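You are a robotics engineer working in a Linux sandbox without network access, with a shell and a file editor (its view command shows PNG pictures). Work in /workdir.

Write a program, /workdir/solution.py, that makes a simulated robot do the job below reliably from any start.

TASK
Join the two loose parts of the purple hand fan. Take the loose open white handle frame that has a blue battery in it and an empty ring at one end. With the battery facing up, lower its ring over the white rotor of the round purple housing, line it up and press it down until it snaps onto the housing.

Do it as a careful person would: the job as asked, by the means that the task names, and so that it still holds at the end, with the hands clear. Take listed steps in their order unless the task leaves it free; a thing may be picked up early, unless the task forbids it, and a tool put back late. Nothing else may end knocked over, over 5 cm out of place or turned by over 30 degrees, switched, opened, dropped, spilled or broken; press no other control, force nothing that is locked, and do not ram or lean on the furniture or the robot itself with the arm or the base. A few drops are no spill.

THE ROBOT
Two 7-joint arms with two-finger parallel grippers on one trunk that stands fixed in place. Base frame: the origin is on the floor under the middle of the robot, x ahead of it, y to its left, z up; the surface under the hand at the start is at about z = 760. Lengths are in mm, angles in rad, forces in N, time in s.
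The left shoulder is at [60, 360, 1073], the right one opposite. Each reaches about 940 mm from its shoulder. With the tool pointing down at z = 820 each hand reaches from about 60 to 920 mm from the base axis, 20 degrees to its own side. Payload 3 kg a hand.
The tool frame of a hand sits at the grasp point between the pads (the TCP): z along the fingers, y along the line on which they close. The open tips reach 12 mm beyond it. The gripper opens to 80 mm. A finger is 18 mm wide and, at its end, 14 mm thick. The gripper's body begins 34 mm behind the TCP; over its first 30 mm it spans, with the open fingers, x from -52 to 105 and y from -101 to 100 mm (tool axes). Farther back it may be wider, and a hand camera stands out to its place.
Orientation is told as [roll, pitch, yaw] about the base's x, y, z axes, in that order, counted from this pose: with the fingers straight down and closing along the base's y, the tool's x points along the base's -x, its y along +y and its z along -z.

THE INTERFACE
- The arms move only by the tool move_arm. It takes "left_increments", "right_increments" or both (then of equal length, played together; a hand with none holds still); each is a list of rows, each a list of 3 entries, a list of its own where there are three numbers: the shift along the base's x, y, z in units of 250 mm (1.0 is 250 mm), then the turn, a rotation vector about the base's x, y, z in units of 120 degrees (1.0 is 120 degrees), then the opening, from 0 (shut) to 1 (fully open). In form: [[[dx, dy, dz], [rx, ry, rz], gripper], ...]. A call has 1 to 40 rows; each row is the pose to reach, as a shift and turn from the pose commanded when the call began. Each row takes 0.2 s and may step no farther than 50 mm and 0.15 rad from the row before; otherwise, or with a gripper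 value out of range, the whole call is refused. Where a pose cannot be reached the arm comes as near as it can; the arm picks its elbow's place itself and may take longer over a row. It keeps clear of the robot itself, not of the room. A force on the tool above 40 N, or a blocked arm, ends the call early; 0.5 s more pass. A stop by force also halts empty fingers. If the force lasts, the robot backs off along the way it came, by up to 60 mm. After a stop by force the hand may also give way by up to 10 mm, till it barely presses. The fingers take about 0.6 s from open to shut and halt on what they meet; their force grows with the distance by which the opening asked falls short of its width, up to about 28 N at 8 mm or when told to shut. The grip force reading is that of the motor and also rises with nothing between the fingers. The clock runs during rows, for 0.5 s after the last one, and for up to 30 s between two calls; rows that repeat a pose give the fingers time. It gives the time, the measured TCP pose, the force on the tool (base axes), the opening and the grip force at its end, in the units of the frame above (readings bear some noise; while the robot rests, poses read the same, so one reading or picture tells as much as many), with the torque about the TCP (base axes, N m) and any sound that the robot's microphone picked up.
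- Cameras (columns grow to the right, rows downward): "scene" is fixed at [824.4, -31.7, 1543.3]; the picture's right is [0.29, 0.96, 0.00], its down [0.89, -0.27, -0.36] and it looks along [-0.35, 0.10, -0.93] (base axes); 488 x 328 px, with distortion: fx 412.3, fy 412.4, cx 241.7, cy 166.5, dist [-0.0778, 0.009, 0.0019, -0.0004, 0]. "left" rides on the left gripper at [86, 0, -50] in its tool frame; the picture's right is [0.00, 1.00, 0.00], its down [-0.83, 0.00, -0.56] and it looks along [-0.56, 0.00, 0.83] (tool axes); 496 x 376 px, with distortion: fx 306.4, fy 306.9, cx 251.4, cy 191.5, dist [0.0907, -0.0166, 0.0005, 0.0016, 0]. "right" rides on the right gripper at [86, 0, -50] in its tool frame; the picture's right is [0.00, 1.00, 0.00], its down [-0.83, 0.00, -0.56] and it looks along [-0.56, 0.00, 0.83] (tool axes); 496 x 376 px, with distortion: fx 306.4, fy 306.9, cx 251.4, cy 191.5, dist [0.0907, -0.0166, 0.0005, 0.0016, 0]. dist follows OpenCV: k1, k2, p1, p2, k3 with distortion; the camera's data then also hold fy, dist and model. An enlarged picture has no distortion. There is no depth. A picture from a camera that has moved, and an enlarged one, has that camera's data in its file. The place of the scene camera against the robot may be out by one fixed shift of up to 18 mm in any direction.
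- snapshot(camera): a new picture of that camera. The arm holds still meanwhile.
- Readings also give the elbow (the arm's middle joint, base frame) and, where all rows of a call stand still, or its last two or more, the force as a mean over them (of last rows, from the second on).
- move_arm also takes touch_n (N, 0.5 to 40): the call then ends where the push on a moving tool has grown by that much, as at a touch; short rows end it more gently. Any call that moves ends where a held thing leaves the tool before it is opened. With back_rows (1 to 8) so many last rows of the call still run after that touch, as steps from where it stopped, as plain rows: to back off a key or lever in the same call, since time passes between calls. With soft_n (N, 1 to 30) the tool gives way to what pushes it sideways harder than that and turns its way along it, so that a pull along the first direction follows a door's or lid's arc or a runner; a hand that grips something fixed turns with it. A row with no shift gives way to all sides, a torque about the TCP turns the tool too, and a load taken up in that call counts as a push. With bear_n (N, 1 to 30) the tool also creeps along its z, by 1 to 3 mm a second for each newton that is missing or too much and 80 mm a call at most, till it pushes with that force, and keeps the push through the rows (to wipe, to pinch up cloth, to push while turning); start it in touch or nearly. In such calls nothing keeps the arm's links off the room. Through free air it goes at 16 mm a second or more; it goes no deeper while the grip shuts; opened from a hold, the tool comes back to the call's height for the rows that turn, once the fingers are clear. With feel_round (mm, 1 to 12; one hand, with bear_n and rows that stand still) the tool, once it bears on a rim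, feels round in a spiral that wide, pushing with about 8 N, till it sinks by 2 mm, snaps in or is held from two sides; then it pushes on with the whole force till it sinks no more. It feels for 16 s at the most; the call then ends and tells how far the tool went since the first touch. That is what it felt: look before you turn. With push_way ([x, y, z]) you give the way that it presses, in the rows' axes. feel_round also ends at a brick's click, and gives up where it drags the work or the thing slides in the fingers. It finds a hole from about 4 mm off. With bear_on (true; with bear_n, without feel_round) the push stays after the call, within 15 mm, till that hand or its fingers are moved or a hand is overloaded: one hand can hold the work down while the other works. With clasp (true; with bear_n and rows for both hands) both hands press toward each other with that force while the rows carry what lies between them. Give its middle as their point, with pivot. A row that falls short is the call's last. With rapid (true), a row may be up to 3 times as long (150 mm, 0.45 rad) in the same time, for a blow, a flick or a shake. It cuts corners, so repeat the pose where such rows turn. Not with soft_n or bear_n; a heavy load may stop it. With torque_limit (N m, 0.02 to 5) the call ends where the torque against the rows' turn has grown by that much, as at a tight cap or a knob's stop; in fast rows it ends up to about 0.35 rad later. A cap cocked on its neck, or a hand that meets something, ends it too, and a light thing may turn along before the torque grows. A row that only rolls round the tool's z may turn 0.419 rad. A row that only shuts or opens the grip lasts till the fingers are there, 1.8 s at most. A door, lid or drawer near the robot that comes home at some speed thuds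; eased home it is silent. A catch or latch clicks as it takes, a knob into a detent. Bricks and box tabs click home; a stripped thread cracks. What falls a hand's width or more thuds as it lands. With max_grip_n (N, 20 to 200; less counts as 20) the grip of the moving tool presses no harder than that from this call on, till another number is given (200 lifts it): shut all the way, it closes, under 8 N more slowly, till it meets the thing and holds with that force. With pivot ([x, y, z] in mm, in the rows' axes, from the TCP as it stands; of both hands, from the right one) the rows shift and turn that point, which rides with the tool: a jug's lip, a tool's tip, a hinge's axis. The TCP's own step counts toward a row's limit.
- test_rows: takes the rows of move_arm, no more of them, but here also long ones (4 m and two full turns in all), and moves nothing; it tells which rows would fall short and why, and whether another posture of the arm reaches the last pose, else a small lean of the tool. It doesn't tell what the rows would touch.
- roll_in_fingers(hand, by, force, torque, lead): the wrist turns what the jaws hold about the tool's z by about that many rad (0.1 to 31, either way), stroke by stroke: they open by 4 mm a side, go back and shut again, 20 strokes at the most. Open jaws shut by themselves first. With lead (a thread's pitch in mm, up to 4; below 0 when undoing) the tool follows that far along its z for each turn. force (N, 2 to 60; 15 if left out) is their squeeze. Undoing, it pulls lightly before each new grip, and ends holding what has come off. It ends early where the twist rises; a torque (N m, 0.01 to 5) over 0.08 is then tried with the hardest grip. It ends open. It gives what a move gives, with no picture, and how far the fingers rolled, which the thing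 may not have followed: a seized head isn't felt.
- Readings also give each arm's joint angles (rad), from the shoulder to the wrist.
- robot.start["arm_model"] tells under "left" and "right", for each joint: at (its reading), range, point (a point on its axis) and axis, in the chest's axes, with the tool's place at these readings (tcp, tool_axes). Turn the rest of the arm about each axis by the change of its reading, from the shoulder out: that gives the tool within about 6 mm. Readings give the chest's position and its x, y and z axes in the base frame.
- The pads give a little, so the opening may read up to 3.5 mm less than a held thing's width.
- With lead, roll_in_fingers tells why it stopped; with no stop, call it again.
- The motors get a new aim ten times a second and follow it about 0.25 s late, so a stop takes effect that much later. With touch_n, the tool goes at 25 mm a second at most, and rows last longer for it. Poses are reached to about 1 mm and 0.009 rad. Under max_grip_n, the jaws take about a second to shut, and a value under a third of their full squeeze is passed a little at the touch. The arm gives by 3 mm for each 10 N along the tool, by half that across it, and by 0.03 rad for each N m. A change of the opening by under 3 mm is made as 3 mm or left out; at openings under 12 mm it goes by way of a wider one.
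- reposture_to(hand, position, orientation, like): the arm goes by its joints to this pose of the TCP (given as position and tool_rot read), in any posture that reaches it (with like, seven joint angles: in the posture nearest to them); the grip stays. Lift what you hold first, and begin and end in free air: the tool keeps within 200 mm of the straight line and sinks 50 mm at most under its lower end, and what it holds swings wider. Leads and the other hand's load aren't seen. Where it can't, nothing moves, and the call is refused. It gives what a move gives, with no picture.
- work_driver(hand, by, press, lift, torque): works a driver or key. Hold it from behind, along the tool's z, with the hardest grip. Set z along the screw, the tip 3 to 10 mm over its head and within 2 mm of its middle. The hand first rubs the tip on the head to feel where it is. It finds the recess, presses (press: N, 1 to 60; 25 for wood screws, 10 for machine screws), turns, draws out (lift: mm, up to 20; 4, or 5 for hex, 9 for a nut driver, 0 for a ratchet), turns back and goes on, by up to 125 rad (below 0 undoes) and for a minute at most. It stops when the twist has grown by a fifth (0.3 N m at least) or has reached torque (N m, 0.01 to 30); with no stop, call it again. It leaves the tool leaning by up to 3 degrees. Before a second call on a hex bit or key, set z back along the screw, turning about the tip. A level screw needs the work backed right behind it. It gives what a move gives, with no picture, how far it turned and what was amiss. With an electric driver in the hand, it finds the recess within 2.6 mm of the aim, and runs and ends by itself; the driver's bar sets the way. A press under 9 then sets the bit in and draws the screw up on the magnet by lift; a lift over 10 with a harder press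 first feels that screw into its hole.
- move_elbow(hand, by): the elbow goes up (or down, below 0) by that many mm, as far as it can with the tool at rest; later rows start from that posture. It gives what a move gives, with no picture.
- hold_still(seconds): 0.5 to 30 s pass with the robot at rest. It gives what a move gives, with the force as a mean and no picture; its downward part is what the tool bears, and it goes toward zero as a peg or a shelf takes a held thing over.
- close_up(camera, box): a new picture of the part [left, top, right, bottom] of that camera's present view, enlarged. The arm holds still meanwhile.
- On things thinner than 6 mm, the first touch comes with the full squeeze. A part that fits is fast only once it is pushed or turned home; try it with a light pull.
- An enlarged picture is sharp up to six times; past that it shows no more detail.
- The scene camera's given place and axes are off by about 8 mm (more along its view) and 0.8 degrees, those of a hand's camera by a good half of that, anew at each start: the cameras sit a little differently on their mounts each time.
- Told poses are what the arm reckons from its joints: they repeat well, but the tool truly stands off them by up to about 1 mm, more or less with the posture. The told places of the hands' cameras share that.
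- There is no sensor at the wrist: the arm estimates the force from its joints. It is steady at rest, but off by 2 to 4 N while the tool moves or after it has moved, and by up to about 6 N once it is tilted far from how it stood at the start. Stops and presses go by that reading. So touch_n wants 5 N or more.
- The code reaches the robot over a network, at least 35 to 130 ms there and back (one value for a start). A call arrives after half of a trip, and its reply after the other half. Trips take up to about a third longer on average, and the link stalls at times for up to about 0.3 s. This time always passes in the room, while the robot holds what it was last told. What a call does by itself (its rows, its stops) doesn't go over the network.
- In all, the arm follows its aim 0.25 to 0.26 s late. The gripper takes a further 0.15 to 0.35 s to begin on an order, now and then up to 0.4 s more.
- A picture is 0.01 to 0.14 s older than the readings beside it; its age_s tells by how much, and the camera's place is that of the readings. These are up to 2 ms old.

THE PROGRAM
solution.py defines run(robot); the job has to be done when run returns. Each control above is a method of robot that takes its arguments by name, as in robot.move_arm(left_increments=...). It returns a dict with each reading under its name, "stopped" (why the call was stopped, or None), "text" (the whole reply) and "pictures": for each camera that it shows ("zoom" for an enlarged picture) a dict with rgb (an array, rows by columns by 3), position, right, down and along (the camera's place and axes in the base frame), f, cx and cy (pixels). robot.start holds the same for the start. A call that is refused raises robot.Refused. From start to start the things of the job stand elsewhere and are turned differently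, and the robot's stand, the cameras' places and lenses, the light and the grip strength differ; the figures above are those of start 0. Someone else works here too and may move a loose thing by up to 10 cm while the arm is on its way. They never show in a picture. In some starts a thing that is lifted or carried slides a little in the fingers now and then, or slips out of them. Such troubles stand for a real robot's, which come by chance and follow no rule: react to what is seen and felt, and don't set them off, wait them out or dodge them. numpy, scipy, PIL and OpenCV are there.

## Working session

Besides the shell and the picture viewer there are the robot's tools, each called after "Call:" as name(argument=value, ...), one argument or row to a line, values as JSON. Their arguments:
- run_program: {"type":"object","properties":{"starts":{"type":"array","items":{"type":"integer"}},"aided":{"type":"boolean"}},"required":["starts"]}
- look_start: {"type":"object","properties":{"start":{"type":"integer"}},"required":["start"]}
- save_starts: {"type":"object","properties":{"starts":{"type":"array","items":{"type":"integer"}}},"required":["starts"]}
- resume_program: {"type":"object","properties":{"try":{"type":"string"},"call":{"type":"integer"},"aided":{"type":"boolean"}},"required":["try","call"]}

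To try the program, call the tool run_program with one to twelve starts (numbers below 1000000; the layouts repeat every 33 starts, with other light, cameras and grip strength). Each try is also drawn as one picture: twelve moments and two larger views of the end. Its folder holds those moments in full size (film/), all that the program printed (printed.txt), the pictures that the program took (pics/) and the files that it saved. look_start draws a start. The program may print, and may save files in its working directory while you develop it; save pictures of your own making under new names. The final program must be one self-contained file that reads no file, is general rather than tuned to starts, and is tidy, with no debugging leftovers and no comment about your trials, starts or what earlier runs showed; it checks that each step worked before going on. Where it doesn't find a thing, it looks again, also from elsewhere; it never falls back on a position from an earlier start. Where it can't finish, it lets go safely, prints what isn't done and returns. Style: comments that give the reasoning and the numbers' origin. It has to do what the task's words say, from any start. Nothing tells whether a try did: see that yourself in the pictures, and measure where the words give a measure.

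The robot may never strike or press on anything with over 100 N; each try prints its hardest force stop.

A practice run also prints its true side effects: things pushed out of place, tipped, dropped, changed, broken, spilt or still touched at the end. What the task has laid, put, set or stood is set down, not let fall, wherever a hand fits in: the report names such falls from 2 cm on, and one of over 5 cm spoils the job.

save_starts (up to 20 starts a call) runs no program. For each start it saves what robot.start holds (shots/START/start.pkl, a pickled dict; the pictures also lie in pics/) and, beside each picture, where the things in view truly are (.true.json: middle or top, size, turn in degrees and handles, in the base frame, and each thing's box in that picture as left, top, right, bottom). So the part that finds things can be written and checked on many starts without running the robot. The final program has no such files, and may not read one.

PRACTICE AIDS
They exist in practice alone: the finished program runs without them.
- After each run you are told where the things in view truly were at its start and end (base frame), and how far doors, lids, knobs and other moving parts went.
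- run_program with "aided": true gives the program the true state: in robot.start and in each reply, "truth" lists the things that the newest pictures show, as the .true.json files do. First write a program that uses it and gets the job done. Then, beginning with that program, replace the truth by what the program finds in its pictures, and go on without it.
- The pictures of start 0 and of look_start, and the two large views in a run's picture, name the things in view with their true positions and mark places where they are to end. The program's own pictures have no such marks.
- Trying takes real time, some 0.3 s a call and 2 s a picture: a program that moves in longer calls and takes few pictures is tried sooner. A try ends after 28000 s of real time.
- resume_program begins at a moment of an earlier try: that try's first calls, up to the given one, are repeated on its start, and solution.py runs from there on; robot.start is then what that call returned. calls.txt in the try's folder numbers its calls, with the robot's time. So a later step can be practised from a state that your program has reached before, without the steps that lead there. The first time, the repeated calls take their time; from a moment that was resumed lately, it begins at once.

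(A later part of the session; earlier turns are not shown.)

```bash
cd /workdir; cat dev/src/p4_arm.py dev/src/p5_map.py
```

```text
# ---------------------------------------------------------------------------------- the arms

TOOL_DOWN = np.diag([-1., 1., -1.])
CAMERA_AT = np.array([86., 0., -50.])          # in the tool's axes
CAMERA_SLANT = np.arctan2(0.5613, 0.8277)      # a pitch of this much makes it look straight down
CAMERA_AXES = np.array([[0, 1, 0], [-0.8277, 0, -0.5613], [-0.5613, 0, 0.8277]]).T
FINGER_TIP = 12.0


class Stance(namedtuple("Stance", "p yaw pitch")):
    """A pose of the hand. Its camera looks along yaw; pitch leans the wrist that way."""

    @property
    def pose(self):
        return Pose(self.p, turn("z", self.yaw) @ turn("y", self.pitch) @ TOOL_DOWN)

    def raised(self, mm):
        return self._replace(p=self.p + mm * UP)


def stance_of(pose):
    R = pose.R @ TOOL_DOWN
    return Stance(pose.p, np.arctan2(-R[0, 1], R[1, 1]), np.arctan2(-R[2, 0], R[2, 2]))


def looking_at(point, distance, yaw, pitch):
    """The stance that has the point in the middle of the hand camera's picture."""
    R = Stance(point, yaw, pitch).pose.R
    return Stance(point - R @ (CAMERA_AT + distance * CAMERA_AXES[:, 2]), yaw, pitch)


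def unit(vector):
    return vector / (np.linalg.norm(vector) + 1e-9)


def corner(a, b, opposite):
    """The angle between two sides of a triangle."""
    return np.arccos(np.clip((a * a + b * b - opposite * opposite) / (2 * a * b), -1, 1))


def between(a, b, share):
    return Stance(*(x + (y - x) * share for x, y in zip(a, b)))


def path_through(stances, stride):
    """Steps short enough for one row each, without the first stance."""
    path = []
    for a, b in zip(stances, stances[1:]):
        steps = max(np.linalg.norm(b.p - a.p) / stride, np.hypot(b.yaw - a.yaw, b.pitch - a.pitch) / 0.13)
        n = int(np.ceil(steps - 1e-6))
        path += [between(a, b, k / n) for k in range(1, n + 1)]
    return path or [stances[-1]]


class Arm:
    # From the arm model: shoulder to elbow and elbow to wrist, the angles of the links' axes to
    # these lines, and the wrist's offsets across and along the tool.
    UPPER, FORE, UPPER_ANGLE, FORE_ANGLE = 326.6, 392.8, 0.255, 0.212
    WRIST_ACROSS, WRIST_ALONG = 88.0, 207.0
    LONGEST = 713.0                            # a little short of the straight arm

    def __init__(self, robot, side):
        self.robot, self.side, self.reading = robot, side, robot.start
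        model = robot.start["arm_model"][side]
        chest = Pose(np.array(robot.start["chest position"]), np.array(robot.start["chest axes"]).T)
        self.shoulder = place(chest, model["point"][0])
        self.roll_range = model["range"][6]
        # One arm is the other's mirror image: its joints 1, 3, 5 and 7 count the other way round.
        self.sense = np.sign(model["axis"][0][2])
        self.opening = min(self.read("finger_gap"), 80.)
        self.adopt_reading()

    def read(self, name):
        return self.reading[f"{self.side}_{name}"]

    @property
    def tool(self):
        R = Rotation.from_euler("xyz", self.read("tool_rot")).as_matrix() @ TOOL_DOWN
        return Pose(np.array(self.read("position"), float), R)

    def azimuth(self, point):
        return np.arctan2(*(point - self.shoulder)[1::-1])

    def adopt_reading(self):
        """After a stop the pose last commanded is where the hand stands."""
        self.aim = stance_of(self.tool)
        near = self.azimuth(self.aim.p) - self.sense * self.read("joint angles")[6]
        self.aim = self.aim._replace(yaw=near + wrap(self.aim.yaw - near))
        self.commanded = self.tool

    def posture(self, stance):
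        """With the elbow on top: the distance from shoulder to wrist, and the seven joints."""
        R = stance.pose.R
        flange = stance.p - self.WRIST_ALONG * R[:, 2]
        across = way(self.azimuth(flange))
        for _ in range(5):
            reach = flange - self.WRIST_ACROSS * across - self.shoulder
            stretch = np.linalg.norm(reach)
            rise = np.arcsin(reach[2] / stretch)
            slope = rise - corner(self.FORE, stretch, self.UPPER) - self.FORE_ANGLE
            forearm = np.cos(slope) * unit(reach * [1, 1, 0]) + np.sin(slope) * UP
            across = unit(forearm - forearm @ R[:, 2] * R[:, 2])
        upper = np.pi / 2 - rise - corner(self.UPPER, stretch, self.FORE) - self.UPPER_ANGLE
        elbow_axis, wrist_axis = np.cross(UP, forearm), np.cross(forearm, R[:, 2])
        twist = np.arctan2(np.cross(elbow_axis, wrist_axis) @ forearm, elbow_axis @ wrist_axis)
        middle = np.mean(self.roll_range)
        roll = middle + wrap(self.sense * np.arctan2(across @ R[:, 1], -across @ R[:, 0]) - middle)
        return stretch, [self.sense * np.arctan2(reach[1], reach[0]), upper, 0., np.pi / 2 - slope - upper,
                         self.sense * twist, np.arccos(forearm @ R[:, 2]), roll]

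    def strain(self, stance):
        """0 for an easy pose, more for an awkward one, infinite out of reach."""
        stretch, joints = self.posture(stance)
        # Each hand keeps to its side of the parked other one; a straight wrist turns wildly.
        if (stretch > self.LONGEST or stance.p[1] * np.sign(self.shoulder[1]) < -210
                or joints[5] < 0.3 or abs(joints[4]) > 1.4):
            return np.inf
        # Near the last joint's stop the elbow has to swing aside.
        at_stop = max(self.roll_range[0] + 0.1 - joints[6], joints[6] - self.roll_range[1] + 0.1, 0)
        return max(stretch - 695, 0) / 6 + 8 * at_stop + 10 * max(0.1 - joints[1], 0)

    def unwound(self, stance):
        """The same stance, its yaw counted so that turning to it never passes the wrist's stop."""
        near = self.azimuth(stance.p) - self.sense * self.posture(stance)[1][6]
        return stance._replace(yaw=near + wrap(stance.yaw - near))

    def facing(self, stance):
        """The same stance, its yaw counted so that the hand turns to it the short way."""
        return stance._replace(yaw=self.aim.yaw + wrap(stance.yaw - self.aim.yaw))

    def within_reach(self, stance):
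        excess = self.posture(stance)[0] - self.LONGEST
        return stance._replace(p=stance.p - max(excess, 0) * way(self.azimuth(stance.p)))

    def route(self, goal, height):
        """Up to the height, across, and down to the goal."""
        goal = self.unwound(goal)
        start, end = (s.raised(max(height - s.p[2], 0)) for s in (self.aim, goal))
        via = [end]
        if abs(end.yaw - start.yaw) > 1:
            # A wide turn is made with the hand upright, which keeps the wrist bent.
            via = [between(start, end, k)._replace(pitch=0.) for k in (0.25, 0.75)] + via
        return [start, *[self.within_reach(s) for s in path_through([start] + via, 40)], goal]

    def travel(self, goal, height, **options):
        stop = self.move(*self.route(goal, height), **options)
        if stop:
            raise Trouble(f"the {self.side} arm stopped on its way: {stop}")
        if self.is_twisted() and self.strain(goal) < 0.5:
            self.reading = self.robot.move_elbow(hand=self.side, by=150)

    def is_twisted(self):
        """Whether the elbow has swung aside, where the posture above no longer holds."""
        return abs(self.read("joint angles")[2]) > 0.7

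    def reposture(self, stance):
        self.reading = self.robot.reposture_to(
            hand=self.side, position=list(stance.p), orientation=[0., stance.pitch, wrap(stance.yaw)],
            like=[float(angle) for angle in self.posture(stance)[1]])
        self.adopt_reading()

    def play(self, stances, opening, **options):
        rows = [[list((s.p - self.commanded.p) / 250),
                 list(Rotation.from_matrix(s.pose.R @ self.commanded.R.T).as_rotvec() / RAD(120)),
                 opening / 80] for s in stances]
        self.reading = self.robot.move_arm(**{self.side + "_increments": rows}, **options)
        self.opening, self.aim, self.commanded = opening, stances[-1], stances[-1].pose
        fell_short = "out of reach" in self.reading["text"]
        if self.reading["stopped"] or fell_short:
            self.adopt_reading()
        return self.reading["stopped"] or ("out of reach" if fell_short else None)

    def move(self, *stances, opening=None, stride=45., **options):
        """Go through the stances; returns why the arm stopped early, or None."""
        path = path_through((self.aim, *stances), stride)
        path.append(path[-1])                     # the arm follows late, so the last row is repeated
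        for k in range(0, len(path), 20):         # 20 rows stay within half a turn
            stop = self.play(path[k:k + 20], self.opening if opening is None else opening, **options)
            if stop:
                return stop
        return None
# ------------------------------------------------------------------ what stands on the table

STEREO_CELL = 1.5
TALLEST = 70.0                    # a whole fan, the tallest thing near the parts


def stereo_points(views, table):
    """Points of the things in the first view, from views taken side by side and looking down.

    The pictures are laid flat on the table; whatever stands above it then appears shifted from
    one to the next, by more the higher it is. Only outlines and patterns give points.
    """
    eye = views[0].camera.p
    grid = level_grid(eye, 300, STEREO_CELL, table)
    size = grid.shape[1::-1]
    flats = [view.lay_flat(grid) for view in views]
    detail = [cv2.GaussianBlur(rgb, (0, 0), 0.7) - cv2.GaussianBlur(rgb, (0, 0), 3) for rgb, _ in flats]
    usable = [ndimage.binary_erosion(known, iterations=5).astype(np.float32) for _, known in flats]
    # Even steps in that shift, from the floor to about 130 mm over the table.
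    shifts = np.arange(-0.68, 0.5, 0.0125)
    costs = []
    for shift in shifts:
        height = (eye[2] - table) * shift / (1 + shift)
        total, count = 0, 1e-3
        for view, image, ok in zip(views[1:], detail[1:], usable[1:]):
            other = view.camera.p
            near, far = (1 - height / (e[2] - table) for e in (eye, other))
            origin = other + (eye + (grid[0, 0] - eye) * near - other) / far
            offset = (origin - grid[0, 0]) / STEREO_CELL
            warp = np.array([[near / far, 0, offset[0]], [0, near / far, offset[1]]])
            image, ok = (cv2.warpAffine(a, warp, size, flags=cv2.INTER_LINEAR | cv2.WARP_INVERSE_MAP)
                         for a in (image, ok))
            total = total + ok * cv2.transform(cv2.absdiff(image, detail[0]), np.ones((1, 3)))
            count = count + ok
        costs.append(np.where(count > 1.9, cv2.GaussianBlur(total, (0, 0), 1.7), np.inf))
    costs = np.array(costs)
    best = np.clip(costs.argmin(0), 1, len(shifts) - 2)
    before, least, after = (np.minimum(np.take_along_axis(costs, best[None] + k, 0)[0], 1e6) for k in (-1, 0, 1))
    costs[np.abs(np.arange(len(shifts))[:, None, None] - best) <= 4] = np.inf
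    rival = costs.min(0)
    sure = (usable[0] > 0) & (np.maximum(before, after) < 1e6) & np.isfinite(rival) & (rival > 1.35 * least + 2)
    fine = np.clip((before - after) / (2 * (before - 2 * least + after) + 1e-6), -0.5, 0.5)
    shift = shifts[best] + 0.0125 * fine
    # A true surface has neighbours at its height; a chance match has not.
    agree = sum(np.roll(sure, d, (0, 1)) & (np.abs(np.roll(shift, d, (0, 1)) - shift) < 0.02)
                for d in np.ndindex(5, 5) for d in [(d[0] - 2, d[1] - 2)])
    # The motor's red lead is limp and belongs to the housing.
    red, blue = tints(flats[0][0])
    lead = ndimage.binary_dilation((red > 0.1) & (red > blue + 0.2), iterations=4)
    # The mat beside an outline borrows its shift, so it is left out.
    keep = sure & (agree >= 12) & ~lead & ~is_mat(*flats[0])
    return eye + (grid[keep] - eye) / (1 + shift[keep, None])


def is_mat(rgb, known):
    """The green of the table's mat; a sheen pales it but keeps its hue."""
    hue, saturation, _ = cv2.split(cv2.cvtColor(cv2.GaussianBlur(rgb, (0, 0), 0.6) / 255, cv2.COLOR_RGB2HSV))
    greenish = known & (np.abs(hue - 150) < 32) & (saturation > 0.12)
    return greenish & (np.abs(hue - np.median(hue[greenish])) < 22) if greenish.any() else greenish


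class TableMap:
    """Heights over the table, where its mat is bare, and how far it reaches; without the parts."""
    CELL = 2.0

    def __init__(self, surveys, table, housing, frame):
        self.table = table
        self.grid = level_grid((650, 0), (550, 900), self.CELL, table)
        self.heights = np.zeros(self.grid.shape[:2], np.float32)
        self.bare = np.zeros(self.grid.shape[:2], bool)
        measured = np.zeros_like(self.bare)
        for views in surveys:
            points = stereo_points(views, table)
            np.maximum.at(self.heights, self.cells(points), points[:, 2] - table)
            flats = [view.lay_flat(self.grid) for view in views]
            self.bare |= np.any([is_mat(*flat) for flat in flats], 0)
            measured |= ndimage.binary_erosion(np.all([known for _, known in flats], 0), iterations=8)
        own = ndimage.distance_transform_edt(self.parts(housing, frame) == 0) * self.CELL < 12
        self.heights[own] = 0
        self.bare |= own & self.mat_outline()
        self.inside = ndimage.distance_transform_edt(self.mat_outline()) * self.CELL
        self.heights[ndimage.binary_opening(~measured & ~self.bare & (self.inside > 8), iterations=2)] = TALLEST
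        # Thin things that stick out of a tall one, like a fan's wire loop, count as part of it.
        near_tall = ndimage.distance_transform_edt(self.heights < 16) * self.CELL < 30
        self.heights = np.maximum(self.heights, 12 * (near_tall & ~self.bare & (self.heights > 3)))

    def mat_outline(self):
        labels, _ = ndimage.label(ndimage.binary_opening(self.bare, iterations=4))
        large = (np.bincount(labels.ravel()) > 1500)[labels] & (labels > 0)
        mask = np.zeros(self.bare.shape, np.uint8)
        if large.any():
            cv2.fillConvexPoly(mask, cv2.convexHull(cv2.findNonZero(large.astype(np.uint8))), 1)
        return mask > 0

    def cells(self, points):
        index = np.round((points - self.grid[0, 0]) / self.CELL).astype(int)
        return tuple(np.clip(index[..., k], 0, n - 1) for k, n in zip((1, 0), self.heights.shape))

    def parts(self, housing=None, frame=None):
        """Heights of the two parts alone."""
        heights = np.zeros_like(self.heights)
        shapes = [(frame, circle(RING_OUT, 0), RING_Z),
                  (frame, block([0, TAIL], [-WALL_OUT, WALL_OUT], [0]), BATTERY_Z),
                  (housing, circle(RIM_OUT, 0), RIM_Z), (housing, circle(ROTOR_R, 0), ROTOR_Z)]
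        for pose, corners, top in shapes:
            if pose is not None:
                rows, columns = self.cells(place(pose, corners))
                cv2.fillConvexPoly(heights, cv2.convexHull(np.stack([columns, rows], 1).astype(np.int32)), top)
        return heights

    def obstacles(self, margin, housing=None, frame=None):
        """A function that tells how deep the worst of some points lies in something."""
        reach = 2 * int(margin / self.CELL) + 1
        heights = cv2.dilate(np.maximum(self.heights, self.parts(housing, frame)),
                             cv2.getStructuringElement(cv2.MORPH_ELLIPSE, (reach, reach)))
        heights[heights < 7] = -np.inf            # lower than the map's noise can tell from flat
        return lambda points: np.max(heights[self.cells(points)] + self.table - points[..., 2], -1)
```

```bash
cd /workdir; cat dev/src/p6_plan.py; cat dev/x_debug.py dev/lib.py dev/t_map.py dev/summ.py dev/lg.sh
```

```text
# ---------------------------------------------------------------------------------- planning

NARROW, WIDE = 46.0, 74.0         # openings: round the handle or the rotor; round the housing
GRIP_AT = 56.0                    # behind the frame's button, and the whole ring stays in view
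SEAT_Z = 14.0                     # height of the frame's floor with its ring in the housing
HOVER_Z = ROTOR_Z + 10
LEANS = RAD([0, 7, 14, 20, -7, -13])    # any more and the hand's body meets the battery or rotor
FOOTPRINT = np.concatenate([circle(RING_OUT, RING_FOOT)[::3], block(np.linspace(25, TAIL, 12), [-17, 0, 17], [0])])

Hold = namedtuple("Hold", "arm lean at")                   # how a hand holds the frame
Shift = namedtuple("Shift", "arm grip path")               # the housing's way to a better place
Plan = namedtuple("Plan", "cost shift hold direct")


def hand_points(opening):
    """The undersides of fingers, body and camera, in the tool's axes."""
    def fingers(ys, z):
        ys = opening / 2 + np.array(ys)
        return block([-9, -3, 3, 9], np.r_[ys, -ys], [z])
    return np.concatenate([fingers([2, 8, 14], FINGER_TIP), fingers([20], -10), fingers([28], -25),
                           block(np.linspace(-40, 40, 11), np.linspace(-101, 101, 26), [-34]),
                           block(np.linspace(72, 105, 5), np.linspace(-22, 22, 6), [-34])])


def holding(frame, hold):
    """The stance that holds the frame's side walls, the fingertips 3 mm over its floor."""
    height = 3 + FINGER_TIP * np.cos(hold.lean) + 9 * abs(np.sin(hold.lean))
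    return Stance(place(frame, [hold.at, 0, height]), heading(frame), hold.lean + pitch_of(frame))


def lifted(pose, mm):
    return Pose(pose.p + mm * UP, pose.R)


def shifted(housing, angle, slide):
    """The housing swung round its cooling plate and slid toward it.

    The plate trails on its leads. It hardly turns or moves while the housing swings by up to 50
    degrees about a point 28 mm toward it, and goes up to 38 mm away from it or 20 mm nearer.
    """
    return nudge(housing, np.r_[slide * way(PLATE_WAY), 0, 0, angle], 28 * way(PLATE_WAY))


class Planner:
    # Once let go, the handle slopes from the housing down to the table.
    HANDLE = block(np.linspace(36, TAIL, 20), np.linspace(-WALL_OUT, WALL_OUT, 7), [0])
    HANDLE[:, 2] = SEAT_Z * (TAIL - HANDLE[:, 0]) / (TAIL - RIM_OUT)

    def __init__(self, arms, table_map, housing, frame):
        self.arms, self.map, self.housing, self.frame = arms, table_map, housing, frame
        self.in_things = table_map.obstacles(4)
        self.near_things = table_map.obstacles(14)
        self.in_things_or_housing = table_map.obstacles(4, housing=housing)
        self.in_things_or_frame = table_map.obstacles(4, frame=frame)

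    def hand_cost(self, arm, stance, opening, depth_in):
        if depth_in(place(stance.pose, hand_points(opening))) > -2:
            return np.inf
        return arm.strain(stance) + abs(stance.pitch) * (6 if stance.pitch > 0 else 20)

    def room_cost(self, housing):
        """How badly the handle would lie on a housing that stands like this."""
        handle = place(housing, self.HANDLE)
        cost = 60 * (self.in_things(handle) > 5) + 12 * (self.near_things(handle) > 5)
        # The tail has to come down on the table, and the housing has to stand on it.
        inside = self.map.inside[self.map.cells(place(housing, [[TAIL - 4, 0, 0], [95, 0, 0], [0, 0, 0]]))]
        return cost + 12 * (inside[0] < 8) + 60 * (inside[1] < 8) + 100 * (inside[2] < 24)

    def pick_cost(self, frame, hold):
        return self.hand_cost(hold.arm, holding(frame, hold), NARROW, self.in_things_or_housing)

    def press(self, housing):
        """The best (cost, arm, stance) for two fingertips on the ring, left and right of the rotor."""
        options = []
        for arm in self.arms:
            for angle in RAD([0, 25, -25, 180, 155, -155]):
                for pitch in RAD([0, 8, 16]):
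                    yaw = heading(housing) + angle
                    # A leaning finger touches with its corner, which belongs over the ring's middle.
                    tip = housing.p + (SEAT_Z + RING_Z) * UP
                    p = tip - Stance(tip, yaw, pitch).pose.R @ [-7 * (pitch > 0), 0, FINGER_TIP]
                    stance = Stance(p, yaw, pitch)
                    cost = self.hand_cost(arm, stance, NARROW, self.in_things) + 0.5 * abs(np.sin(angle))
                    options.append((cost + 0.3 * (np.cos(angle) < 0), arm, stance))
        return min(options, key=lambda option: option[0])

    def shift(self, goal):
        """The best (cost, Shift) that takes the housing by its wall, clear of the notch."""
        change = chain(inverse(self.housing), goal)
        pivot = 28 * way(PLATE_WAY)
        step = np.r_[place(change, pivot) - pivot, 0, 0, heading(change)]
        path = [nudge(self.housing, step * k, pivot) for k in np.linspace(0, 1, 7)]
        if any(self.in_things_or_frame(place(pose, circle(RIM_OUT, 3))) > 5 for pose in path[1:]):
            return np.inf, None
        options = []
        for arm in self.arms:
            for angle in RAD([0, 25, -25, 180, 155, -155]):
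                for pitch in RAD([0, 10, -10]):
                    stances = [Stance(pose.p + RIM_Z * UP, heading(self.housing) + step[5] * k + angle, pitch)
                               for pose, k in zip(path, np.linspace(0, 1, 7))]
                    cost = max(self.hand_cost(arm, s, WIDE, self.in_things_or_frame) for s in stances[::3])
                    options.append((cost, Shift(arm, stances[0], stances)))
        return min(options, key=lambda option: option[0])

    def best_hold(self, housing):
        """(cost, Hold, whether the frame can be taken straight from where it lies)."""
        options = []
        for hold in [Hold(arm, lean, GRIP_AT) for arm in self.arms for lean in LEANS]:
            seat, hover = (holding(lifted(housing, z), hold) for z in (SEAT_Z, HOVER_Z))
            cost = max(self.hand_cost(hold.arm, seat, NARROW, self.in_things), hold.arm.strain(hover))
            if np.isfinite(cost):
                fetch = self.pick_cost(self.frame, hold)
                options.append((cost + min(fetch, 12), hold, fetch < 12))
        return min(options, key=lambda option: option[0], default=(np.inf, None, False))

    def plan(self, home):
        """The cheapest way to join the parts; the housing stays within safe moves from home."""
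        moved = np.linalg.norm(self.housing.p - home.p) > 5     # then only real need moves it again
        places = [(0, None)] + [(6 + 24 * moved + 5 * abs(angle) + abs(slide) / 10, shifted(home, angle, slide))
                                for angle in RAD(np.arange(-50, 51, 10)) for slide in (0, -13, -26, -38, 10, 20)]
        places = [(cost + self.room_cost(goal or self.housing), goal) for cost, goal in places]
        best = Plan(58, None, None, False)
        for cost, goal in sorted(places, key=lambda entry: entry[0]):
            if cost >= best.cost:
                break
            hold_cost, hold, direct = self.best_hold(goal or self.housing)
            cost, shift = cost + hold_cost, None
            if cost < best.cost:
                cost += self.press(goal or self.housing)[0]
            if cost < best.cost and goal:
                shift_cost, shift = self.shift(goal)
                cost += shift_cost
            if cost < best.cost:
                best = Plan(cost, shift, hold, direct)
        return best if best.hold else None

    def any_holds(self):
        """The ways to pick the frame up where it lies, the easiest first."""
        holds = [Hold(arm, lean, at) for arm in self.arms for lean in LEANS[:4] for at in (GRIP_AT, 70, 84)]
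        costs = [self.pick_cost(self.frame, hold) + abs(hold.at - GRIP_AT) / 50 for hold in holds]
        return [holds[k] for k in np.argsort(costs) if np.isfinite(costs[k])]

    def resting_place(self, frame, holds, keep_off):
        """A bare spot near the frame where all these holds are easy, keep_off from the housing."""
        footprint = np.concatenate([block(np.linspace(-34, TAIL + 6, 24), np.linspace(-32, 32, 9), [0]),
                                    block([GRIP_AT - 12, GRIP_AT + 12], [-44, 44], [0])])
        middles = level_grid(place(frame, [65, 0, 0]), 400, 20, self.map.table).reshape(-1, 3)
        options = []
        for angle in RAD(np.arange(-165, 181, 15)):
            R = turn("z", heading(frame) + angle)
            origins = middles - R @ [65, 0, 0]
            points = origins[:, None] + footprint @ R.T
            cells = self.map.cells(points)
            free = (self.map.bare[cells].mean(1) > 0.99) & (self.map.inside[cells].min(1) > 0)
            free &= self.near_things(points) < 0
            free &= np.linalg.norm(points - self.housing.p, axis=2).min(1) > keep_off
            options += [(np.linalg.norm(middle[:2] - place(frame, [65, 0, 0])[:2]) / 60 + abs(angle), Pose(origin, R))
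                        for middle, origin in zip(middles[free], origins[free])]
        best = (np.inf, None)
        for cost, pose in sorted(options, key=lambda option: option[0]):
            if cost >= best[0]:
                break
            for hold in holds:
                cost += self.pick_cost(pose, hold) - abs(hold.lean) * 6 if cost < best[0] else 0
            if cost < best[0]:
                best = (cost, pose)
        return best[1]
# ---- DEBUG wrappers (dev only)
import pickle as _pk, time as _time
np.set_printoptions(precision=2,suppress=True,linewidth=200)
_LOG=[]; _T0=_time.process_time()
def _show(P): return np.r_[P.p,np.degrees(Rotation.from_matrix(P.R).as_euler('xyz'))]
_f=open('log.txt','w')
def _log(*a):
    print(*a,file=_f); _f.flush()
def _pv(v):
    d=dict(v.__dict__); d['rgb']=d['rgb'].astype('u1'); d['clear']=d['clear']>0; d['told']=tuple(d['told']); d['camera']=tuple(d['camera']); return d
def _wrapfit(name):
    g=globals()[name]
    def w(view,guess,*a,**k):
        r=g(view,guess,*a,**k)
        _log('  ',name,'guess',_show(guess),'->',r and (_show(r.pose),round(float(r.share),2),r.count))
        _LOG.append((name,_pv(view),tuple(guess),a,r and (tuple(r.pose),r.share,r.count)))
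        return r
    globals()[name]=w
for _n in ('fit_housing','fit_frame','fit_held_frame'): _wrapfit(_n)
_LAST={}
def _wrapm(cls,name,post=None):
    g=getattr(cls,name)
    def w(self,*a,**k):
        if not post: _log(name,'t',_LAST.get('t'),'cpu',round(_time.process_time()-_T0))
        r=g(self,*a,**k)
        if post: post(self,r,*a,**k)
        return r
    setattr(cls,name,w)
for _n in ('look_round','survey','inspect_housing','shift_housing','pick_frame','put_frame_down','seat_ring','line_up','let_go','press_ring','clear_hands','carry','pass_frame_on','holds_to_a_pull'): _wrapm(Job,_n)
def _truth(rep):
    return ' '.join(f"{t['name'][:5]}{t['centre']}/{t['yaw']}/{t['tilt']}" for t in rep.get('truth') or [] if t['name'] in ('motor housing',) or (t['name']=='handle frame' and t['centre'][0]<870 and abs(t['centre'][0]-879)>2))
def _pplay(self,r,stances,opening,**k):
    _LAST['t']=self.reading['time']; j=_LAST.get('job')
    _log('     move',self.side[0],len(stances),stances[-1].p,np.degrees(stances[-1][1:]),'err',self.tool.p-stances[-1].p,'F',self.read('ft_force'),'gap',self.read('finger_gap'),'q3',self.read('joint angles')[2],'q7',self.read('joint angles')[6],r or '',self.reading.get('heard') or '',
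         ('ring-h',_show(chain(inverse(j.housing),j.carried()))) if j and j.held and np.linalg.norm((j.carried().p-j.housing.p)[:2])<10 else '',_truth(self.reading))
    if r=='out of reach': _log([l for l in self.reading['text'].split('\n') if 'out of reach' in l])
_wrapm(Arm,'play',_pplay)
_wrapm(Mounts,'learn',lambda s,r,*a:_log('   learn',_show(r),'L',s.offsets['left']*[1,1,1,57,57,57],'R',s.offsets['right']*[1,1,1,57,57,57],'table',round(s.table,2)))
def _pplan(s,r,home):
    _log('  PLAN',r and (round(float(r.cost),1),r.hold.arm.side,round(np.degrees(r.hold.lean)),r.direct,r.shift and (r.shift.arm.side,r.shift.path[-1].p-r.shift.path[0].p,round(np.degrees(r.shift.path[-1].yaw-r.shift.path[0].yaw)),round(np.degrees(r.shift.grip.pitch)))),'room',s.room_cost(s.housing))
    j=_LAST['job']; _LOG.append(('plan',[[_pv(x) for x in v.views] for v in j.surveys],j.table,tuple(s.housing),s.frame and tuple(s.frame),tuple(home)))
_wrapm(Planner,'plan',_pplan)
_wrapm(Planner,'resting_place',lambda s,r,*a:_log('  REST',r and _show(r)))
_wrapm(Job,'__init__',lambda s,r,*a:_LAST.update(job=s))
_run=run
def run(robot):
    try: _run(robot)
    finally:
        _log('end t',_LAST.get('t'),'cpu',round(_time.process_time()-_T0)); _pk.dump(_LOG,open('log.pkl','wb'))
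import json,glob,os,sys,numpy as np,cv2
for f in sorted(glob.glob('/workdir/dev/src/p[1-6]_*.py')): exec(open(f).read())
np.set_printoptions(precision=2,suppress=True,linewidth=200)
def load(path):
    c=json.load(open(path+'.json')); c['rgb']=cv2.imread(path+'.png')[...,::-1].copy()
    for k in ('position','right','down','along','dist'):
        if k in c: c[k]=np.array(c[k],float)
    return c
MOUNT_R=np.array([[0,1,0],[-.8277,0,-.5613],[-.5613,0,.8277]]).T
def tool_of(v):
    R=v.told.R@MOUNT_R.T; return Pose(v.told.p-R@[86,0,-50],R)
def draw(v,pose,edges,S=2,col=(0,0,255),im=None):
    if im is None:
        im=cv2.resize((v.rgb[...,::-1]*(0.4+0.6*v.clear[...,None])).astype('u1'),None,fx=S,fy=S,interpolation=cv2.INTER_CUBIC)
    for p in v.project(place(pose,edges[:,0])): cv2.circle(im,tuple(np.round((p+.5)*S-.5).astype(int).tolist()),1 if S>1 else 0,col,-1)
    return im
def mont(ims,cols,out='/workdir/dev/m.png'):
    ims=[cv2.resize(i,ims[0].shape[1::-1]) for i in ims]; ims+=[ims[0]*0]*(-len(ims)%cols); cv2.imwrite(out,np.vstack([np.hstack(ims[i:i+cols]) for i in range(0,len(ims),cols)]))
def show(P): return np.r_[P.p,np.degrees(Rotation.from_matrix(P.R).as_euler('xyz'))]
import pickle
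def unview(d):
    v=View.__new__(View); v.__dict__.update(d); v.rgb=d['rgb'].astype('f4'); v.clear=d['clear'].astype('f4'); v.told=Pose(*d['told']); v.camera=Pose(*d['camera']); return v
def runlog(n):
    return pickle.load(open(glob.glob(('/workdir/runs/%03d_*/log.pkl'%n if isinstance(n,int) else '/workdir/runs/%03d_start%s/log.pkl'%(int(n.split('.')[0]),n.split('.')[1])))[0],'rb'))
from collections import namedtuple
Survey = namedtuple("Survey", "middle views parts")
class FakeRobot:
    def __init__(s,n): s.start=pickle.load(open('/workdir/shots/%d/start.pkl'%n,'rb'))
def unplan(e):
    _,sv,table,h,f,home=e
    return [[unview(x) for x in vs] for vs in sv],table,Pose(*h),f and Pose(*f),Pose(*home)
def mapim(M,sv,h,f,S=2,box=(450,1050,-600,600)):
    rgb=np.zeros(M.grid.shape,'f4')
    for s in sv:
        a,k=s[0].lay_flat(M.grid); rgb[k]=a[k]
    hm=cv2.applyColorMap(np.clip(M.heights*3.5,0,255).astype('u1'),cv2.COLORMAP_JET)
    hm[(M.heights<7)]=60; hm[(M.heights<7)&M.bare]=(0,110,0); hm[(M.inside==0)&(M.heights<7)]=0
    ph=M.parts(h,f)>0; hm[ph&~ndimage.binary_erosion(ph)]=255
    r0,c0=M.cells(np.array([box[0],box[2],0.])); r1,c1=M.cells(np.array([box[1],box[3],0.]))
    cr=lambda a: cv2.resize(np.ascontiguousarray(a[r0:r1,c0:c1].transpose(1,0,2)),None,fx=S,fy=S,interpolation=cv2.INTER_NEAREST)
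    return np.vstack([cr(rgb[...,::-1].astype('u1')),cr(hm)])
exec(open('dev/lib.py').read())
import time
n=sys.argv[1]; k=int(sys.argv[2]) if len(sys.argv)>2 else 0
e=[e for e in runlog(n) if e[0]=='plan'][k]
sv,table,h,f,home=unplan(e)
t=time.time(); M=TableMap(sv,table,h,f); print('map',time.time()-t)
c=(h.p+f.p)/2 if f else h.p
cv2.imwrite('dev/m.png',np.hstack(np.split(mapim(M,sv,h,f,3,(c[0]-200,c[0]+200,c[1]-220,c[1]+220)),2)))
r=FakeRobot(9); arms=[Arm(r,'left'),Arm(r,'right')]
t=time.time(); P=Planner(arms,M,h,f); p=P.plan(home); print(p and (p.cost,p.hold.arm.side,p.hold.lean,p.direct,p.shift and p.shift.grip), P.room_cost(h),time.time()-t)
for s in sv:
    pts=stereo_points(s,table)
    for nm,q in (('cooler',place(h,45*way(PLATE_WAY))),('rotor',h.p),('plug',place(h,61*way(RAD(22))))):
        z=pts[np.linalg.norm((pts-q)[:,:2],axis=1)<9,2]-table; print(nm,len(z) and np.percentile(z,[5,50,95]))
import sys,glob,re,os
a,b=int(sys.argv[1]),int(sys.argv[2])
for d in sorted(glob.glob('/workdir/runs/*_start*')):
    n=int(os.path.basename(d).split('_')[0])
    if not a<=n<=b or not os.path.exists(d+'/log.txt'): continue
    T=open(d+'/log.txt').read().split('\n')
    steps=''.join({'look_round':'|L','survey':'','inspect_housing':'i','shift_housing':'SHIFT','pick_frame':'p','put_frame_down':'d','seat_ring':'S','line_up':'u','let_go':'g','press_ring':'P','clear_hands':'c','pass_frame_on':'RELAY','holds_to_a_pull':'PULL'}.get(l.split(' ')[0],'') for l in T)
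    plans=[re.sub(r'np\.|array|_| +(?=[ \]])','',l.strip()[5:]) for l in T if 'PLAN' in l]
    sh={}
    for l in T:
        m=re.match(r'\s+(fit_\w+) .*-> (None|.*, ([0-9.]+), (\d+)\))',l)
        if m: sh.setdefault(m[1][4:],[]).append(float(m[3]) if m[3] else -1)
    print(os.path.basename(d),steps,plans[0] if plans else '',{k:min(v) for k,v in sh.items()},T[-2])
    for l in T:
        if 'out of reach' in l and 'move' in l: print('     OOR',l[:80])
#!/bin/bash
# lg.sh RUNDIR  -> compact log
sed 's/array//g; s/np\.//g; s/  */ /g; s/motor\[[^ ]* [^ ]* [^ ]*//; s/ F \[[^]]*\]//; s/ err \[[^]]*\]//; s/; the commanded pose is now the measured one//' /workdir/runs/$1/log.txt
```

```bash
cd /workdir; cat dev/src/p7_job.py
```

```text
# ----------------------------------------------------------------------------------- the job

Survey = namedtuple("Survey", "middle views")
RING_MIDDLE = np.array([0, 0, RING_FOOT])


class Job:
    def __init__(self, robot):
        self.robot = robot
        self.arms = [Arm(robot, "left"), Arm(robot, "right")]
        self.mounts = Mounts()
        self.surveys, self.map = [], None
        self.housing = self.frame = None      # where they were last seen
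        self.home = None                      # the housing before this program moved it
        self.held = self.in_hand = None       # the Hold, and the frame's pose in that tool's axes
        self.parked = set()

    @property
    def table(self):
        return self.mounts.table

    def carried(self):
        return chain(self.held.arm.tool, self.in_hand)

    def planner(self):
        return Planner(self.arms, self.map, self.housing, self.frame)

    # ---- moving

    def park(self, arm):
        if arm not in self.parked:
            angle = RAD(20) * np.sign(arm.shoulder[1])
            rest = Stance(arm.shoulder * [1, 1, 0] + 550 * way(angle) + (self.table + 270) * UP, angle, 0.)
            if arm.move(*arm.route(rest, self.table + 200), opening=80.) or arm.is_twisted():
                arm.reposture(rest)
            self.parked.add(arm)

    def go(self, arm, stance, opening=80.):
        """Take an empty hand to the stance, over everything on the table."""
        self.park(self.arms[arm is self.arms[0]])
        self.parked.discard(arm)
        arm.travel(stance, self.table + TALLEST + 40, opening=opening)

    def step(self, arm, *stances, **options):
        stop = arm.move(*stances, **options)
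        if stop:
            raise Trouble(f"the {arm.side} arm was stopped: {stop}")

    def set_fingers(self, arm, opening):
        arm.play([arm.aim] * 5, opening)

    # ---- looking

    def picture(self, arm):
        view = View(self.robot.snapshot(camera=arm.side)["pictures"][arm.side], arm.side)
        self.mounts.correct(view).hide_fingers(arm.tool, arm.read("finger_gap"))
        return view

    def close_up(self, arm, point, size):
        """An enlarged picture that reaches about size mm to each side of the point."""
        whole = View(self.robot.start["pictures"][arm.side], arm.side)
        whole.told = chain(arm.tool, Pose(CAMERA_AT, CAMERA_AXES))
        limits = np.array(whole.clear.shape[::-1])
        half = np.minimum(size * pixels_per_mm(self.mounts.correct(whole), point) / limits[1], 0.5) * limits
        middle = np.clip(whole.project(point), half, limits - half)
        box = [int(v) for v in np.r_[middle - half, middle + half]]
        view = View(self.robot.close_up(camera=arm.side, box=box)["pictures"]["zoom"], arm.side)
        self.mounts.correct(view).hide_fingers(arm.tool, arm.read("finger_gap"))
        return view

    def look_through_ring(self):
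        """Measure how the frame sits in the fingers; returns the view with the frame masked."""
        arm = self.held.arm
        view = self.picture(arm)
        fit = fit_held_frame(view, self.carried())
        if fit is None:
            raise Trouble("the ring is not where the hand should hold it")
        self.in_hand = chain(inverse(arm.tool), fit.pose)
        view.hide_frame(fit.pose)
        return view

    def viewpoint(self, arms, point, distance, pitches, other_yaw=None):
        """The easiest (arm, stance) that looks at the point; if it can, well apart from other_yaw."""
        options = []
        for arm in arms:
            for angle in RAD(np.arange(0, 360, 15)):
                for k, pitch in enumerate(pitches):
                    stance = arm.unwound(looking_at(point, distance, angle, pitch))
                    cost = 3 * k + 0.3 * abs(stance.yaw - arm.aim.yaw) + np.linalg.norm(point - arm.shoulder) / 100
                    if other_yaw is not None:
                        cost += 15 * max(RAD(75) - abs(wrap(angle - other_yaw)), 0)
                    options.append((cost + 2 * arm.strain(stance), arm, stance))
        cost, arm, stance = min(options, key=lambda option: option[0])
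        if not np.isfinite(cost):
            raise OutOfSight("no hand can look there")
        return arm, stance

    def survey(self, spot):
        """Three pictures from 400 mm above the spot, 60 mm apart, unless some are at hand."""
        spot = np.r_[spot[:2], self.table]
        for survey in self.surveys:
            if np.linalg.norm(survey.middle - spot) < 90:
                return survey
        arm, stance = self.viewpoint(self.arms, spot, 400, [CAMERA_SLANT, RAD(20)])
        self.go(arm, stance)
        views = [self.picture(arm)]
        for side in (1, -1):
            self.step(arm, stance._replace(p=stance.p - 60 * way(arm.azimuth(stance.p) + side * np.pi / 4)))
            views.append(self.picture(arm))
        self.surveys.append(Survey(spot, views))
        return self.surveys[-1]

    def spots(self, last, guesser, offset):
        """Where to look for a part: where it was, where the scene camera has it, then all over."""
        if last is not None:
            yield place(last, offset)
        for fresh in (False, True):
            if fresh:
                for arm in self.arms:
                    self.park(arm)
            scene = (self.robot.snapshot(camera="scene") if fresh else self.robot.start)["pictures"]["scene"]
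            for _, guess in guesser(View(scene), (650, 0), (400, 800), self.table)[:2]:
                yield place(guess, offset)
        for y in (-150, 150, -450, 450):
            for x in (780, 550):
                yield np.array([x, y, self.table])

    def guesses(self, last, guesser, offset):
        """Likely poses of a part, from the hand cameras' surveys of one spot after another."""
        tried = []
        for spot in self.spots(last, guesser, offset):
            try:
                survey = self.survey(spot)
            except OutOfSight:
                continue
            if not any(survey is other for other in tried):
                tried.append(survey)
                view = self.mounts.correct(survey.views[0])
                yield from (guess for score, guess in guesser(view, survey.middle, 240, self.table)[:2] if score > 0.1)

    def inspect_housing(self, guess, arms):
        """From straight above, where the notch shows, and then from another side."""
        point = guess.p + RIM_Z * UP
        arm, stance = self.viewpoint(arms, point, 165, [CAMERA_SLANT, RAD(24)])
        self.go(arm, stance)
        first = self.close_up(arm, point, 50)
        fit = fit_housing(first, guess, 8, False)
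        if fit is None:
            return None
        self.go(*self.viewpoint([arm], point, 165, [RAD(10), RAD(22), CAMERA_SLANT], stance.yaw))
        second = self.close_up(arm, point, 50)
        again = fit_housing(second, fit.pose, 7, True)
        return again and self.mounts.learn([first, second], [fit.pose, again.pose], RIM_Z)

    def find_housing(self):
        last = self.housing
        for guess in self.guesses(last, housing_guesses, [0, 0, 0]):
            found = self.inspect_housing(guess, self.arms)
            if found:
                off = last and chain(inverse(last), found)
                if last is None or np.linalg.norm(off.p) > 12 or abs(heading(off)) > RAD(12):
                    self.home = found
                return found
        raise GiveUp("the purple housing was not found")

    def find_frame(self):
        for guess in self.guesses(self.frame, frame_guesses, [50, 0, 0]):
            return guess
        raise GiveUp("the frame was not found lying with its battery up")

    def look_round(self):
        self.surveys = []
        self.housing = self.find_housing()
        self.frame = self.find_frame()
        # Each part needs the map all round it.
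        for point in (self.housing.p, place(self.frame, [50, 0, 0])):
            self.survey(point)
        surveys = [[self.mounts.correct(view) for view in survey.views] for survey in self.surveys]
        self.map = TableMap(surveys, self.table, self.housing, self.frame)

    # ---- acting

    def shift_housing(self, shift):
        """Make room for the handle, hardly lifting, so that the cooling plate stays flat."""
        arm = shift.arm
        if not self.mounts.knows(arm.side):
            self.inspect_housing(self.housing, [arm])
        self.go(arm, shift.grip._replace(p=shift.grip.p + 75 * UP + 20 * way(shift.grip.yaw)), WIDE)
        fit = fit_housing(self.picture(arm), self.housing, 3, True)
        if fit is None:
            raise Trouble("the housing has been moved")
        slip = (fit.pose.p - self.housing.p) * [1, 1, 0]
        turns = arm.aim.yaw - shift.grip.yaw
        path = [Stance(s.p + slip, s.yaw + turns, s.pitch) for s in shift.path]
        self.step(arm, path[0].raised(36))
        self.step(arm, path[0], stride=6, touch_n=10)
        self.set_fingers(arm, 0.)
        try:
            if abs(arm.read("finger_gap") - 2 * RIM_OUT) > 4:
                raise Trouble("the fingers did not close on the housing")
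            self.step(arm, *[s.raised(3) for s in path], path[-1], stride=4, touch_n=15)
        finally:
            self.set_fingers(arm, WIDE)
            self.housing = Pose(np.r_[arm.tool.p[:2], self.table], turn("z", arm.aim.yaw - path[0].yaw) @ self.housing.R)
        self.step(arm, arm.aim.raised(40), stride=10)
        found = self.inspect_housing(self.housing, [arm])
        if found is None:
            raise Trouble("the housing is not where it was put")
        self.housing = found

    def pick_frame(self, hold):
        arm = hold.arm
        views, poses = [], []
        grip = holding(self.frame, hold)
        if not self.mounts.knows(arm.side):
            self.go(*self.viewpoint([arm], place(self.frame, [40, 0, RING_Z]), 200,
                                    [CAMERA_SLANT, RAD(20), RAD(5)], grip.yaw))
            views.append(self.picture(arm))
        self.go(arm, arm.within_reach(grip.raised(75)._replace(pitch=grip.pitch + RAD(12))))
        views.append(self.picture(arm))
        for view in views:
            fit = fit_frame(view, self.frame, 7, 0)
            if fit is None:
                raise Trouble("the frame has been moved")
            poses.append(fit.pose)
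        self.frame = self.mounts.learn(views, poses, RING_Z)
        self.take_frame(hold)

    def take_frame(self, hold):
        arm = hold.arm
        grip = arm.facing(holding(self.frame, hold))
        self.step(arm, grip.raised(30), opening=NARROW)
        arm.move(grip, stride=6, touch_n=8)
        if arm.tool.p[2] > grip.p[2] + 4:
            raise Trouble("a finger came down on something")
        self.set_fingers(arm, 0.)
        if abs(arm.read("finger_gap") - 2 * WALL_OUT) > 2.5:
            self.set_fingers(arm, NARROW)
            raise Trouble("the fingers did not close on the frame")
        self.held, self.in_hand = hold, chain(inverse(arm.tool), self.frame)

    def aim_for(self, goal):
        """The stance that brings the held frame to the goal, making up for the arm's present lag."""
        arm, now = self.held.arm, self.carried()
        aim = Stance(arm.aim.p, arm.aim.yaw + wrap(heading(goal) - heading(now)),
                     arm.aim.pitch + pitch_of(goal) - pitch_of(now))
        ring = place(self.in_hand, RING_MIDDLE)
        wanted = place(arm.aim.pose, ring) + place(goal, RING_MIDDLE) - place(now, RING_MIDDLE)
        return aim._replace(p=wanted - aim.pose.R @ ring)

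    def carry(self, goal):
        """Take the frame to a stance, as low as its way allows, so that a slip does no harm."""
        arm = self.held.arm
        goal = arm.unwound(goal)
        depth_in = self.map.obstacles(8, housing=self.housing)
        body = np.concatenate([place(self.in_hand, FOOTPRINT), hand_points(2 * WALL_OUT)])
        ends = [s._replace(p=np.r_[s.p[:2], self.table]) for s in (arm.aim, goal)]
        route = [ends[0]] + [arm.within_reach(s) for s in path_through(ends, 16)]
        points = np.array([place(s.pose, body) for s in route])
        # 7 mm over what the map shows, and over things too flat for it to show.
        lifts = 7 + np.maximum(depth_in(points), self.table + 7 - points[..., 2].min(1))
        route = [s.raised(mm) for s, mm in zip(route, ndimage.maximum_filter1d(lifts, 3))]
        self.step(arm, *route, goal, stride=18)

    def let_go(self):
        arm = self.held.arm
        self.frame = self.carried()
        self.set_fingers(arm, NARROW)
        self.held = None
        self.step(arm, arm.aim.raised(35), stride=8)

    def put_frame_down(self, spot):
        """A frame that has tipped in the fingers is levelled again by the table."""
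        arm = self.held.arm
        down = holding(spot, self.held)
        self.carry(down.raised(14 + max(TAIL - self.held.at, 0) * abs(np.sin(pitch_of(self.carried())))))
        arm.move(arm.facing(down).raised(-1), stride=3, touch_n=12)
        self.let_go()
        self.frame = spot

    def line_up(self):
        """Ring and housing are measured in one picture, so the camera's own errors cancel."""
        arm = self.held.arm
        for _ in range(4):
            fit = fit_housing(self.look_through_ring(), self.housing, 2, True)
            if fit is None:
                raise Trouble("the housing has been moved")
            self.housing = Pose(np.r_[fit.pose.p[:2], self.table], turn("z", heading(fit.pose)))
            off = chain(inverse(self.housing), self.carried())
            if np.hypot(*off.p[:2]) < 1.5 and abs(heading(off)) < RAD(1.5) and abs(pitch_of(off)) < RAD(2):
                return
            self.step(arm, self.aim_for(lifted(self.housing, HOVER_Z)))
        raise Trouble("the ring does not stay over the housing")

    def seat_ring(self):
        """Lower the ring over the rotor into the housing. Pushing harder here would only tip it."""
        arm = self.held.arm
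        for slack in (2, 2.5, 4):
            self.line_up()
            for height in (HOVER_Z - 6, SEAT_Z + 14, SEAT_Z + 9, SEAT_Z + 6):
                self.step(arm, self.aim_for(lifted(self.housing, height)), stride=5, touch_n=8)
            arm.move(self.aim_for(lifted(self.housing, SEAT_Z - 1.5)), stride=1.5, touch_n=8)
            if self.carried().p[2] > self.table + SEAT_Z + 0.8:
                # The fit is closer than the arm's aim, so the ring is rubbed round till it drops in.
                spiral = [arm.aim._replace(p=arm.aim.p + r * way(6 * r)) for r in np.linspace(0.8, 2.2, 14)]
                self.step(arm, *spiral, arm.aim)
            self.look_through_ring()
            if self.carried().p[2] < self.table + SEAT_Z + slack:
                return
            self.step(arm, arm.aim.raised(HOVER_Z - SEAT_Z), stride=6)
        raise Trouble("the ring does not go into the housing")

    def see_frame_on_housing(self, arm):
        guess = nudge(lifted(self.housing, SEAT_Z), np.array([0, 0, 0, 0, RAD(7), 0]), np.array([RIM_OUT, 0, 0]))
        point = place(guess, [20, 0, RING_Z])
        stance = looking_at(point, 170, heading(guess), RAD(20))
        if not np.isfinite(arm.strain(stance)):
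            _, stance = self.viewpoint([arm], point, 170, [CAMERA_SLANT, RAD(20)])
        self.go(arm, stance)
        view = self.picture(arm)
        up = np.array([SEAT_Z * UP, np.zeros(3)])
        fit = fit_frame(view, guess, 3, RAD(6), past_rotor(view, self.housing, FRAME_EDGES + up) - up)
        if fit is None:
            raise Trouble("the frame does not lie on the housing")
        self.frame = fit.pose

    def press_ring(self):
        """Press on the ring itself with both fingertips; tells whether it snapped."""
        _, arm, stance = self.planner().press(self.housing)
        self.see_frame_on_housing(arm)
        for force in (24, 32):
            self.go(arm, stance.raised(25), NARROW)
            stance = arm.facing(stance)
            self.step(arm, stance.raised(9), stride=8, touch_n=10)
            arm.move(stance.raised(-25), stride=1.5, touch_n=force)
            snapped = "snap" in str(arm.reading.get("heard"))
            self.step(arm, stance.raised(30), stride=8)
            self.see_frame_on_housing(arm)
            if snapped:
                return True
        return False

    def holds_to_a_pull(self, hold):
        """Take the handle again and lift it a little: a housing that is fast comes along."""
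        arm = hold.arm
        self.go(arm, holding(self.frame, hold).raised(40), NARROW)
        self.take_frame(hold)
        down = arm.aim
        before = self.look_through_ring()
        self.step(arm, down.raised(8), stride=2)
        after = self.look_through_ring()
        # The far side of the rim shows beyond the ring, and stays put in the picture if it is fast.
        rim = place(self.carried(), np.concatenate([circle(r, RIM_Z - SEAT_Z, RAD(np.arange(120, 241, 3)))
                                                    for r in (28.5, 29)]))
        purple = [np.median(tints(view.sample(view.rgb, after.project(rim)[None]))[1]) for view in (before, after)]
        if purple[1] < purple[0] / 2:
            self.step(arm, self.aim_for(lifted(self.housing, HOVER_Z)), stride=6)
            return False
        self.step(arm, down, stride=2)
        self.let_go()
        return True

    def join(self, hold):
        self.pick_frame(hold)
        self.carry(self.aim_for(lifted(self.housing, HOVER_Z)))
        for _ in range(3):
            self.seat_ring()
            self.let_go()
            if self.press_ring() or self.holds_to_a_pull(hold):
                return
        raise Trouble("the ring does not snap in")

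    def pass_frame_on(self, planner, hold):
        """Lay the frame where it can be taken with this hold."""
        for first in planner.any_holds()[:3]:
            spot = planner.resting_place(self.frame, [first, hold], RIM_OUT + 15)
            if spot:
                self.pick_frame(first)
                self.put_frame_down(spot)
                return
        raise GiveUp("the frame cannot be brought into reach of the hand that has to set it")

    def attempt(self):
        self.look_round()
        for _ in range(5):
            planner = self.planner()
            plan = planner.plan(self.home)
            if plan is None:
                raise GiveUp("there is no room or reach to set the frame on the housing")
            if plan.shift:
                self.shift_housing(plan.shift)
            elif not plan.direct:
                self.pass_frame_on(planner, plan.hold)
            else:
                return self.join(plan.hold)
        raise Trouble("the parts do not come to lie as planned")

    def clear_hands(self):
        """Lay down a frame that is still held, and lift both hands off the table's things."""
        if self.held:
            arm = self.held.arm
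            arm.move(arm.aim.raised(max(self.table + HOVER_Z + 15 - arm.aim.p[2], 0)), stride=6)
            if abs(arm.read("finger_gap") - 2 * WALL_OUT) > 4:
                self.frame, self.held = self.carried(), None
        if self.held:
            # The housing may have been moved, by 100 mm at most.
            spots = (self.planner().resting_place(self.carried(), [self.held], RIM_OUT + r) for r in (115, 60, 15))
            self.put_frame_down(next(filter(None, spots), self.frame))
        for arm in self.arms:
            if arm.aim.p[2] < self.table + TALLEST + 30:
                arm.move(arm.aim.raised(self.table + TALLEST + 40 - arm.aim.p[2]), stride=15)
            if arm.is_twisted():
                self.park(arm)


def run(robot):
    job = Job(robot)
    for _ in range(7):
        try:
            job.attempt()
            job.clear_hands()
            print("The frame is snapped onto the housing.")
            return
        except GiveUp as reason:
            print(f"Not done: {reason}.")
            break
        except Trouble as reason:
            print(f"Looking again: {reason}.")
            job.clear_hands()
```

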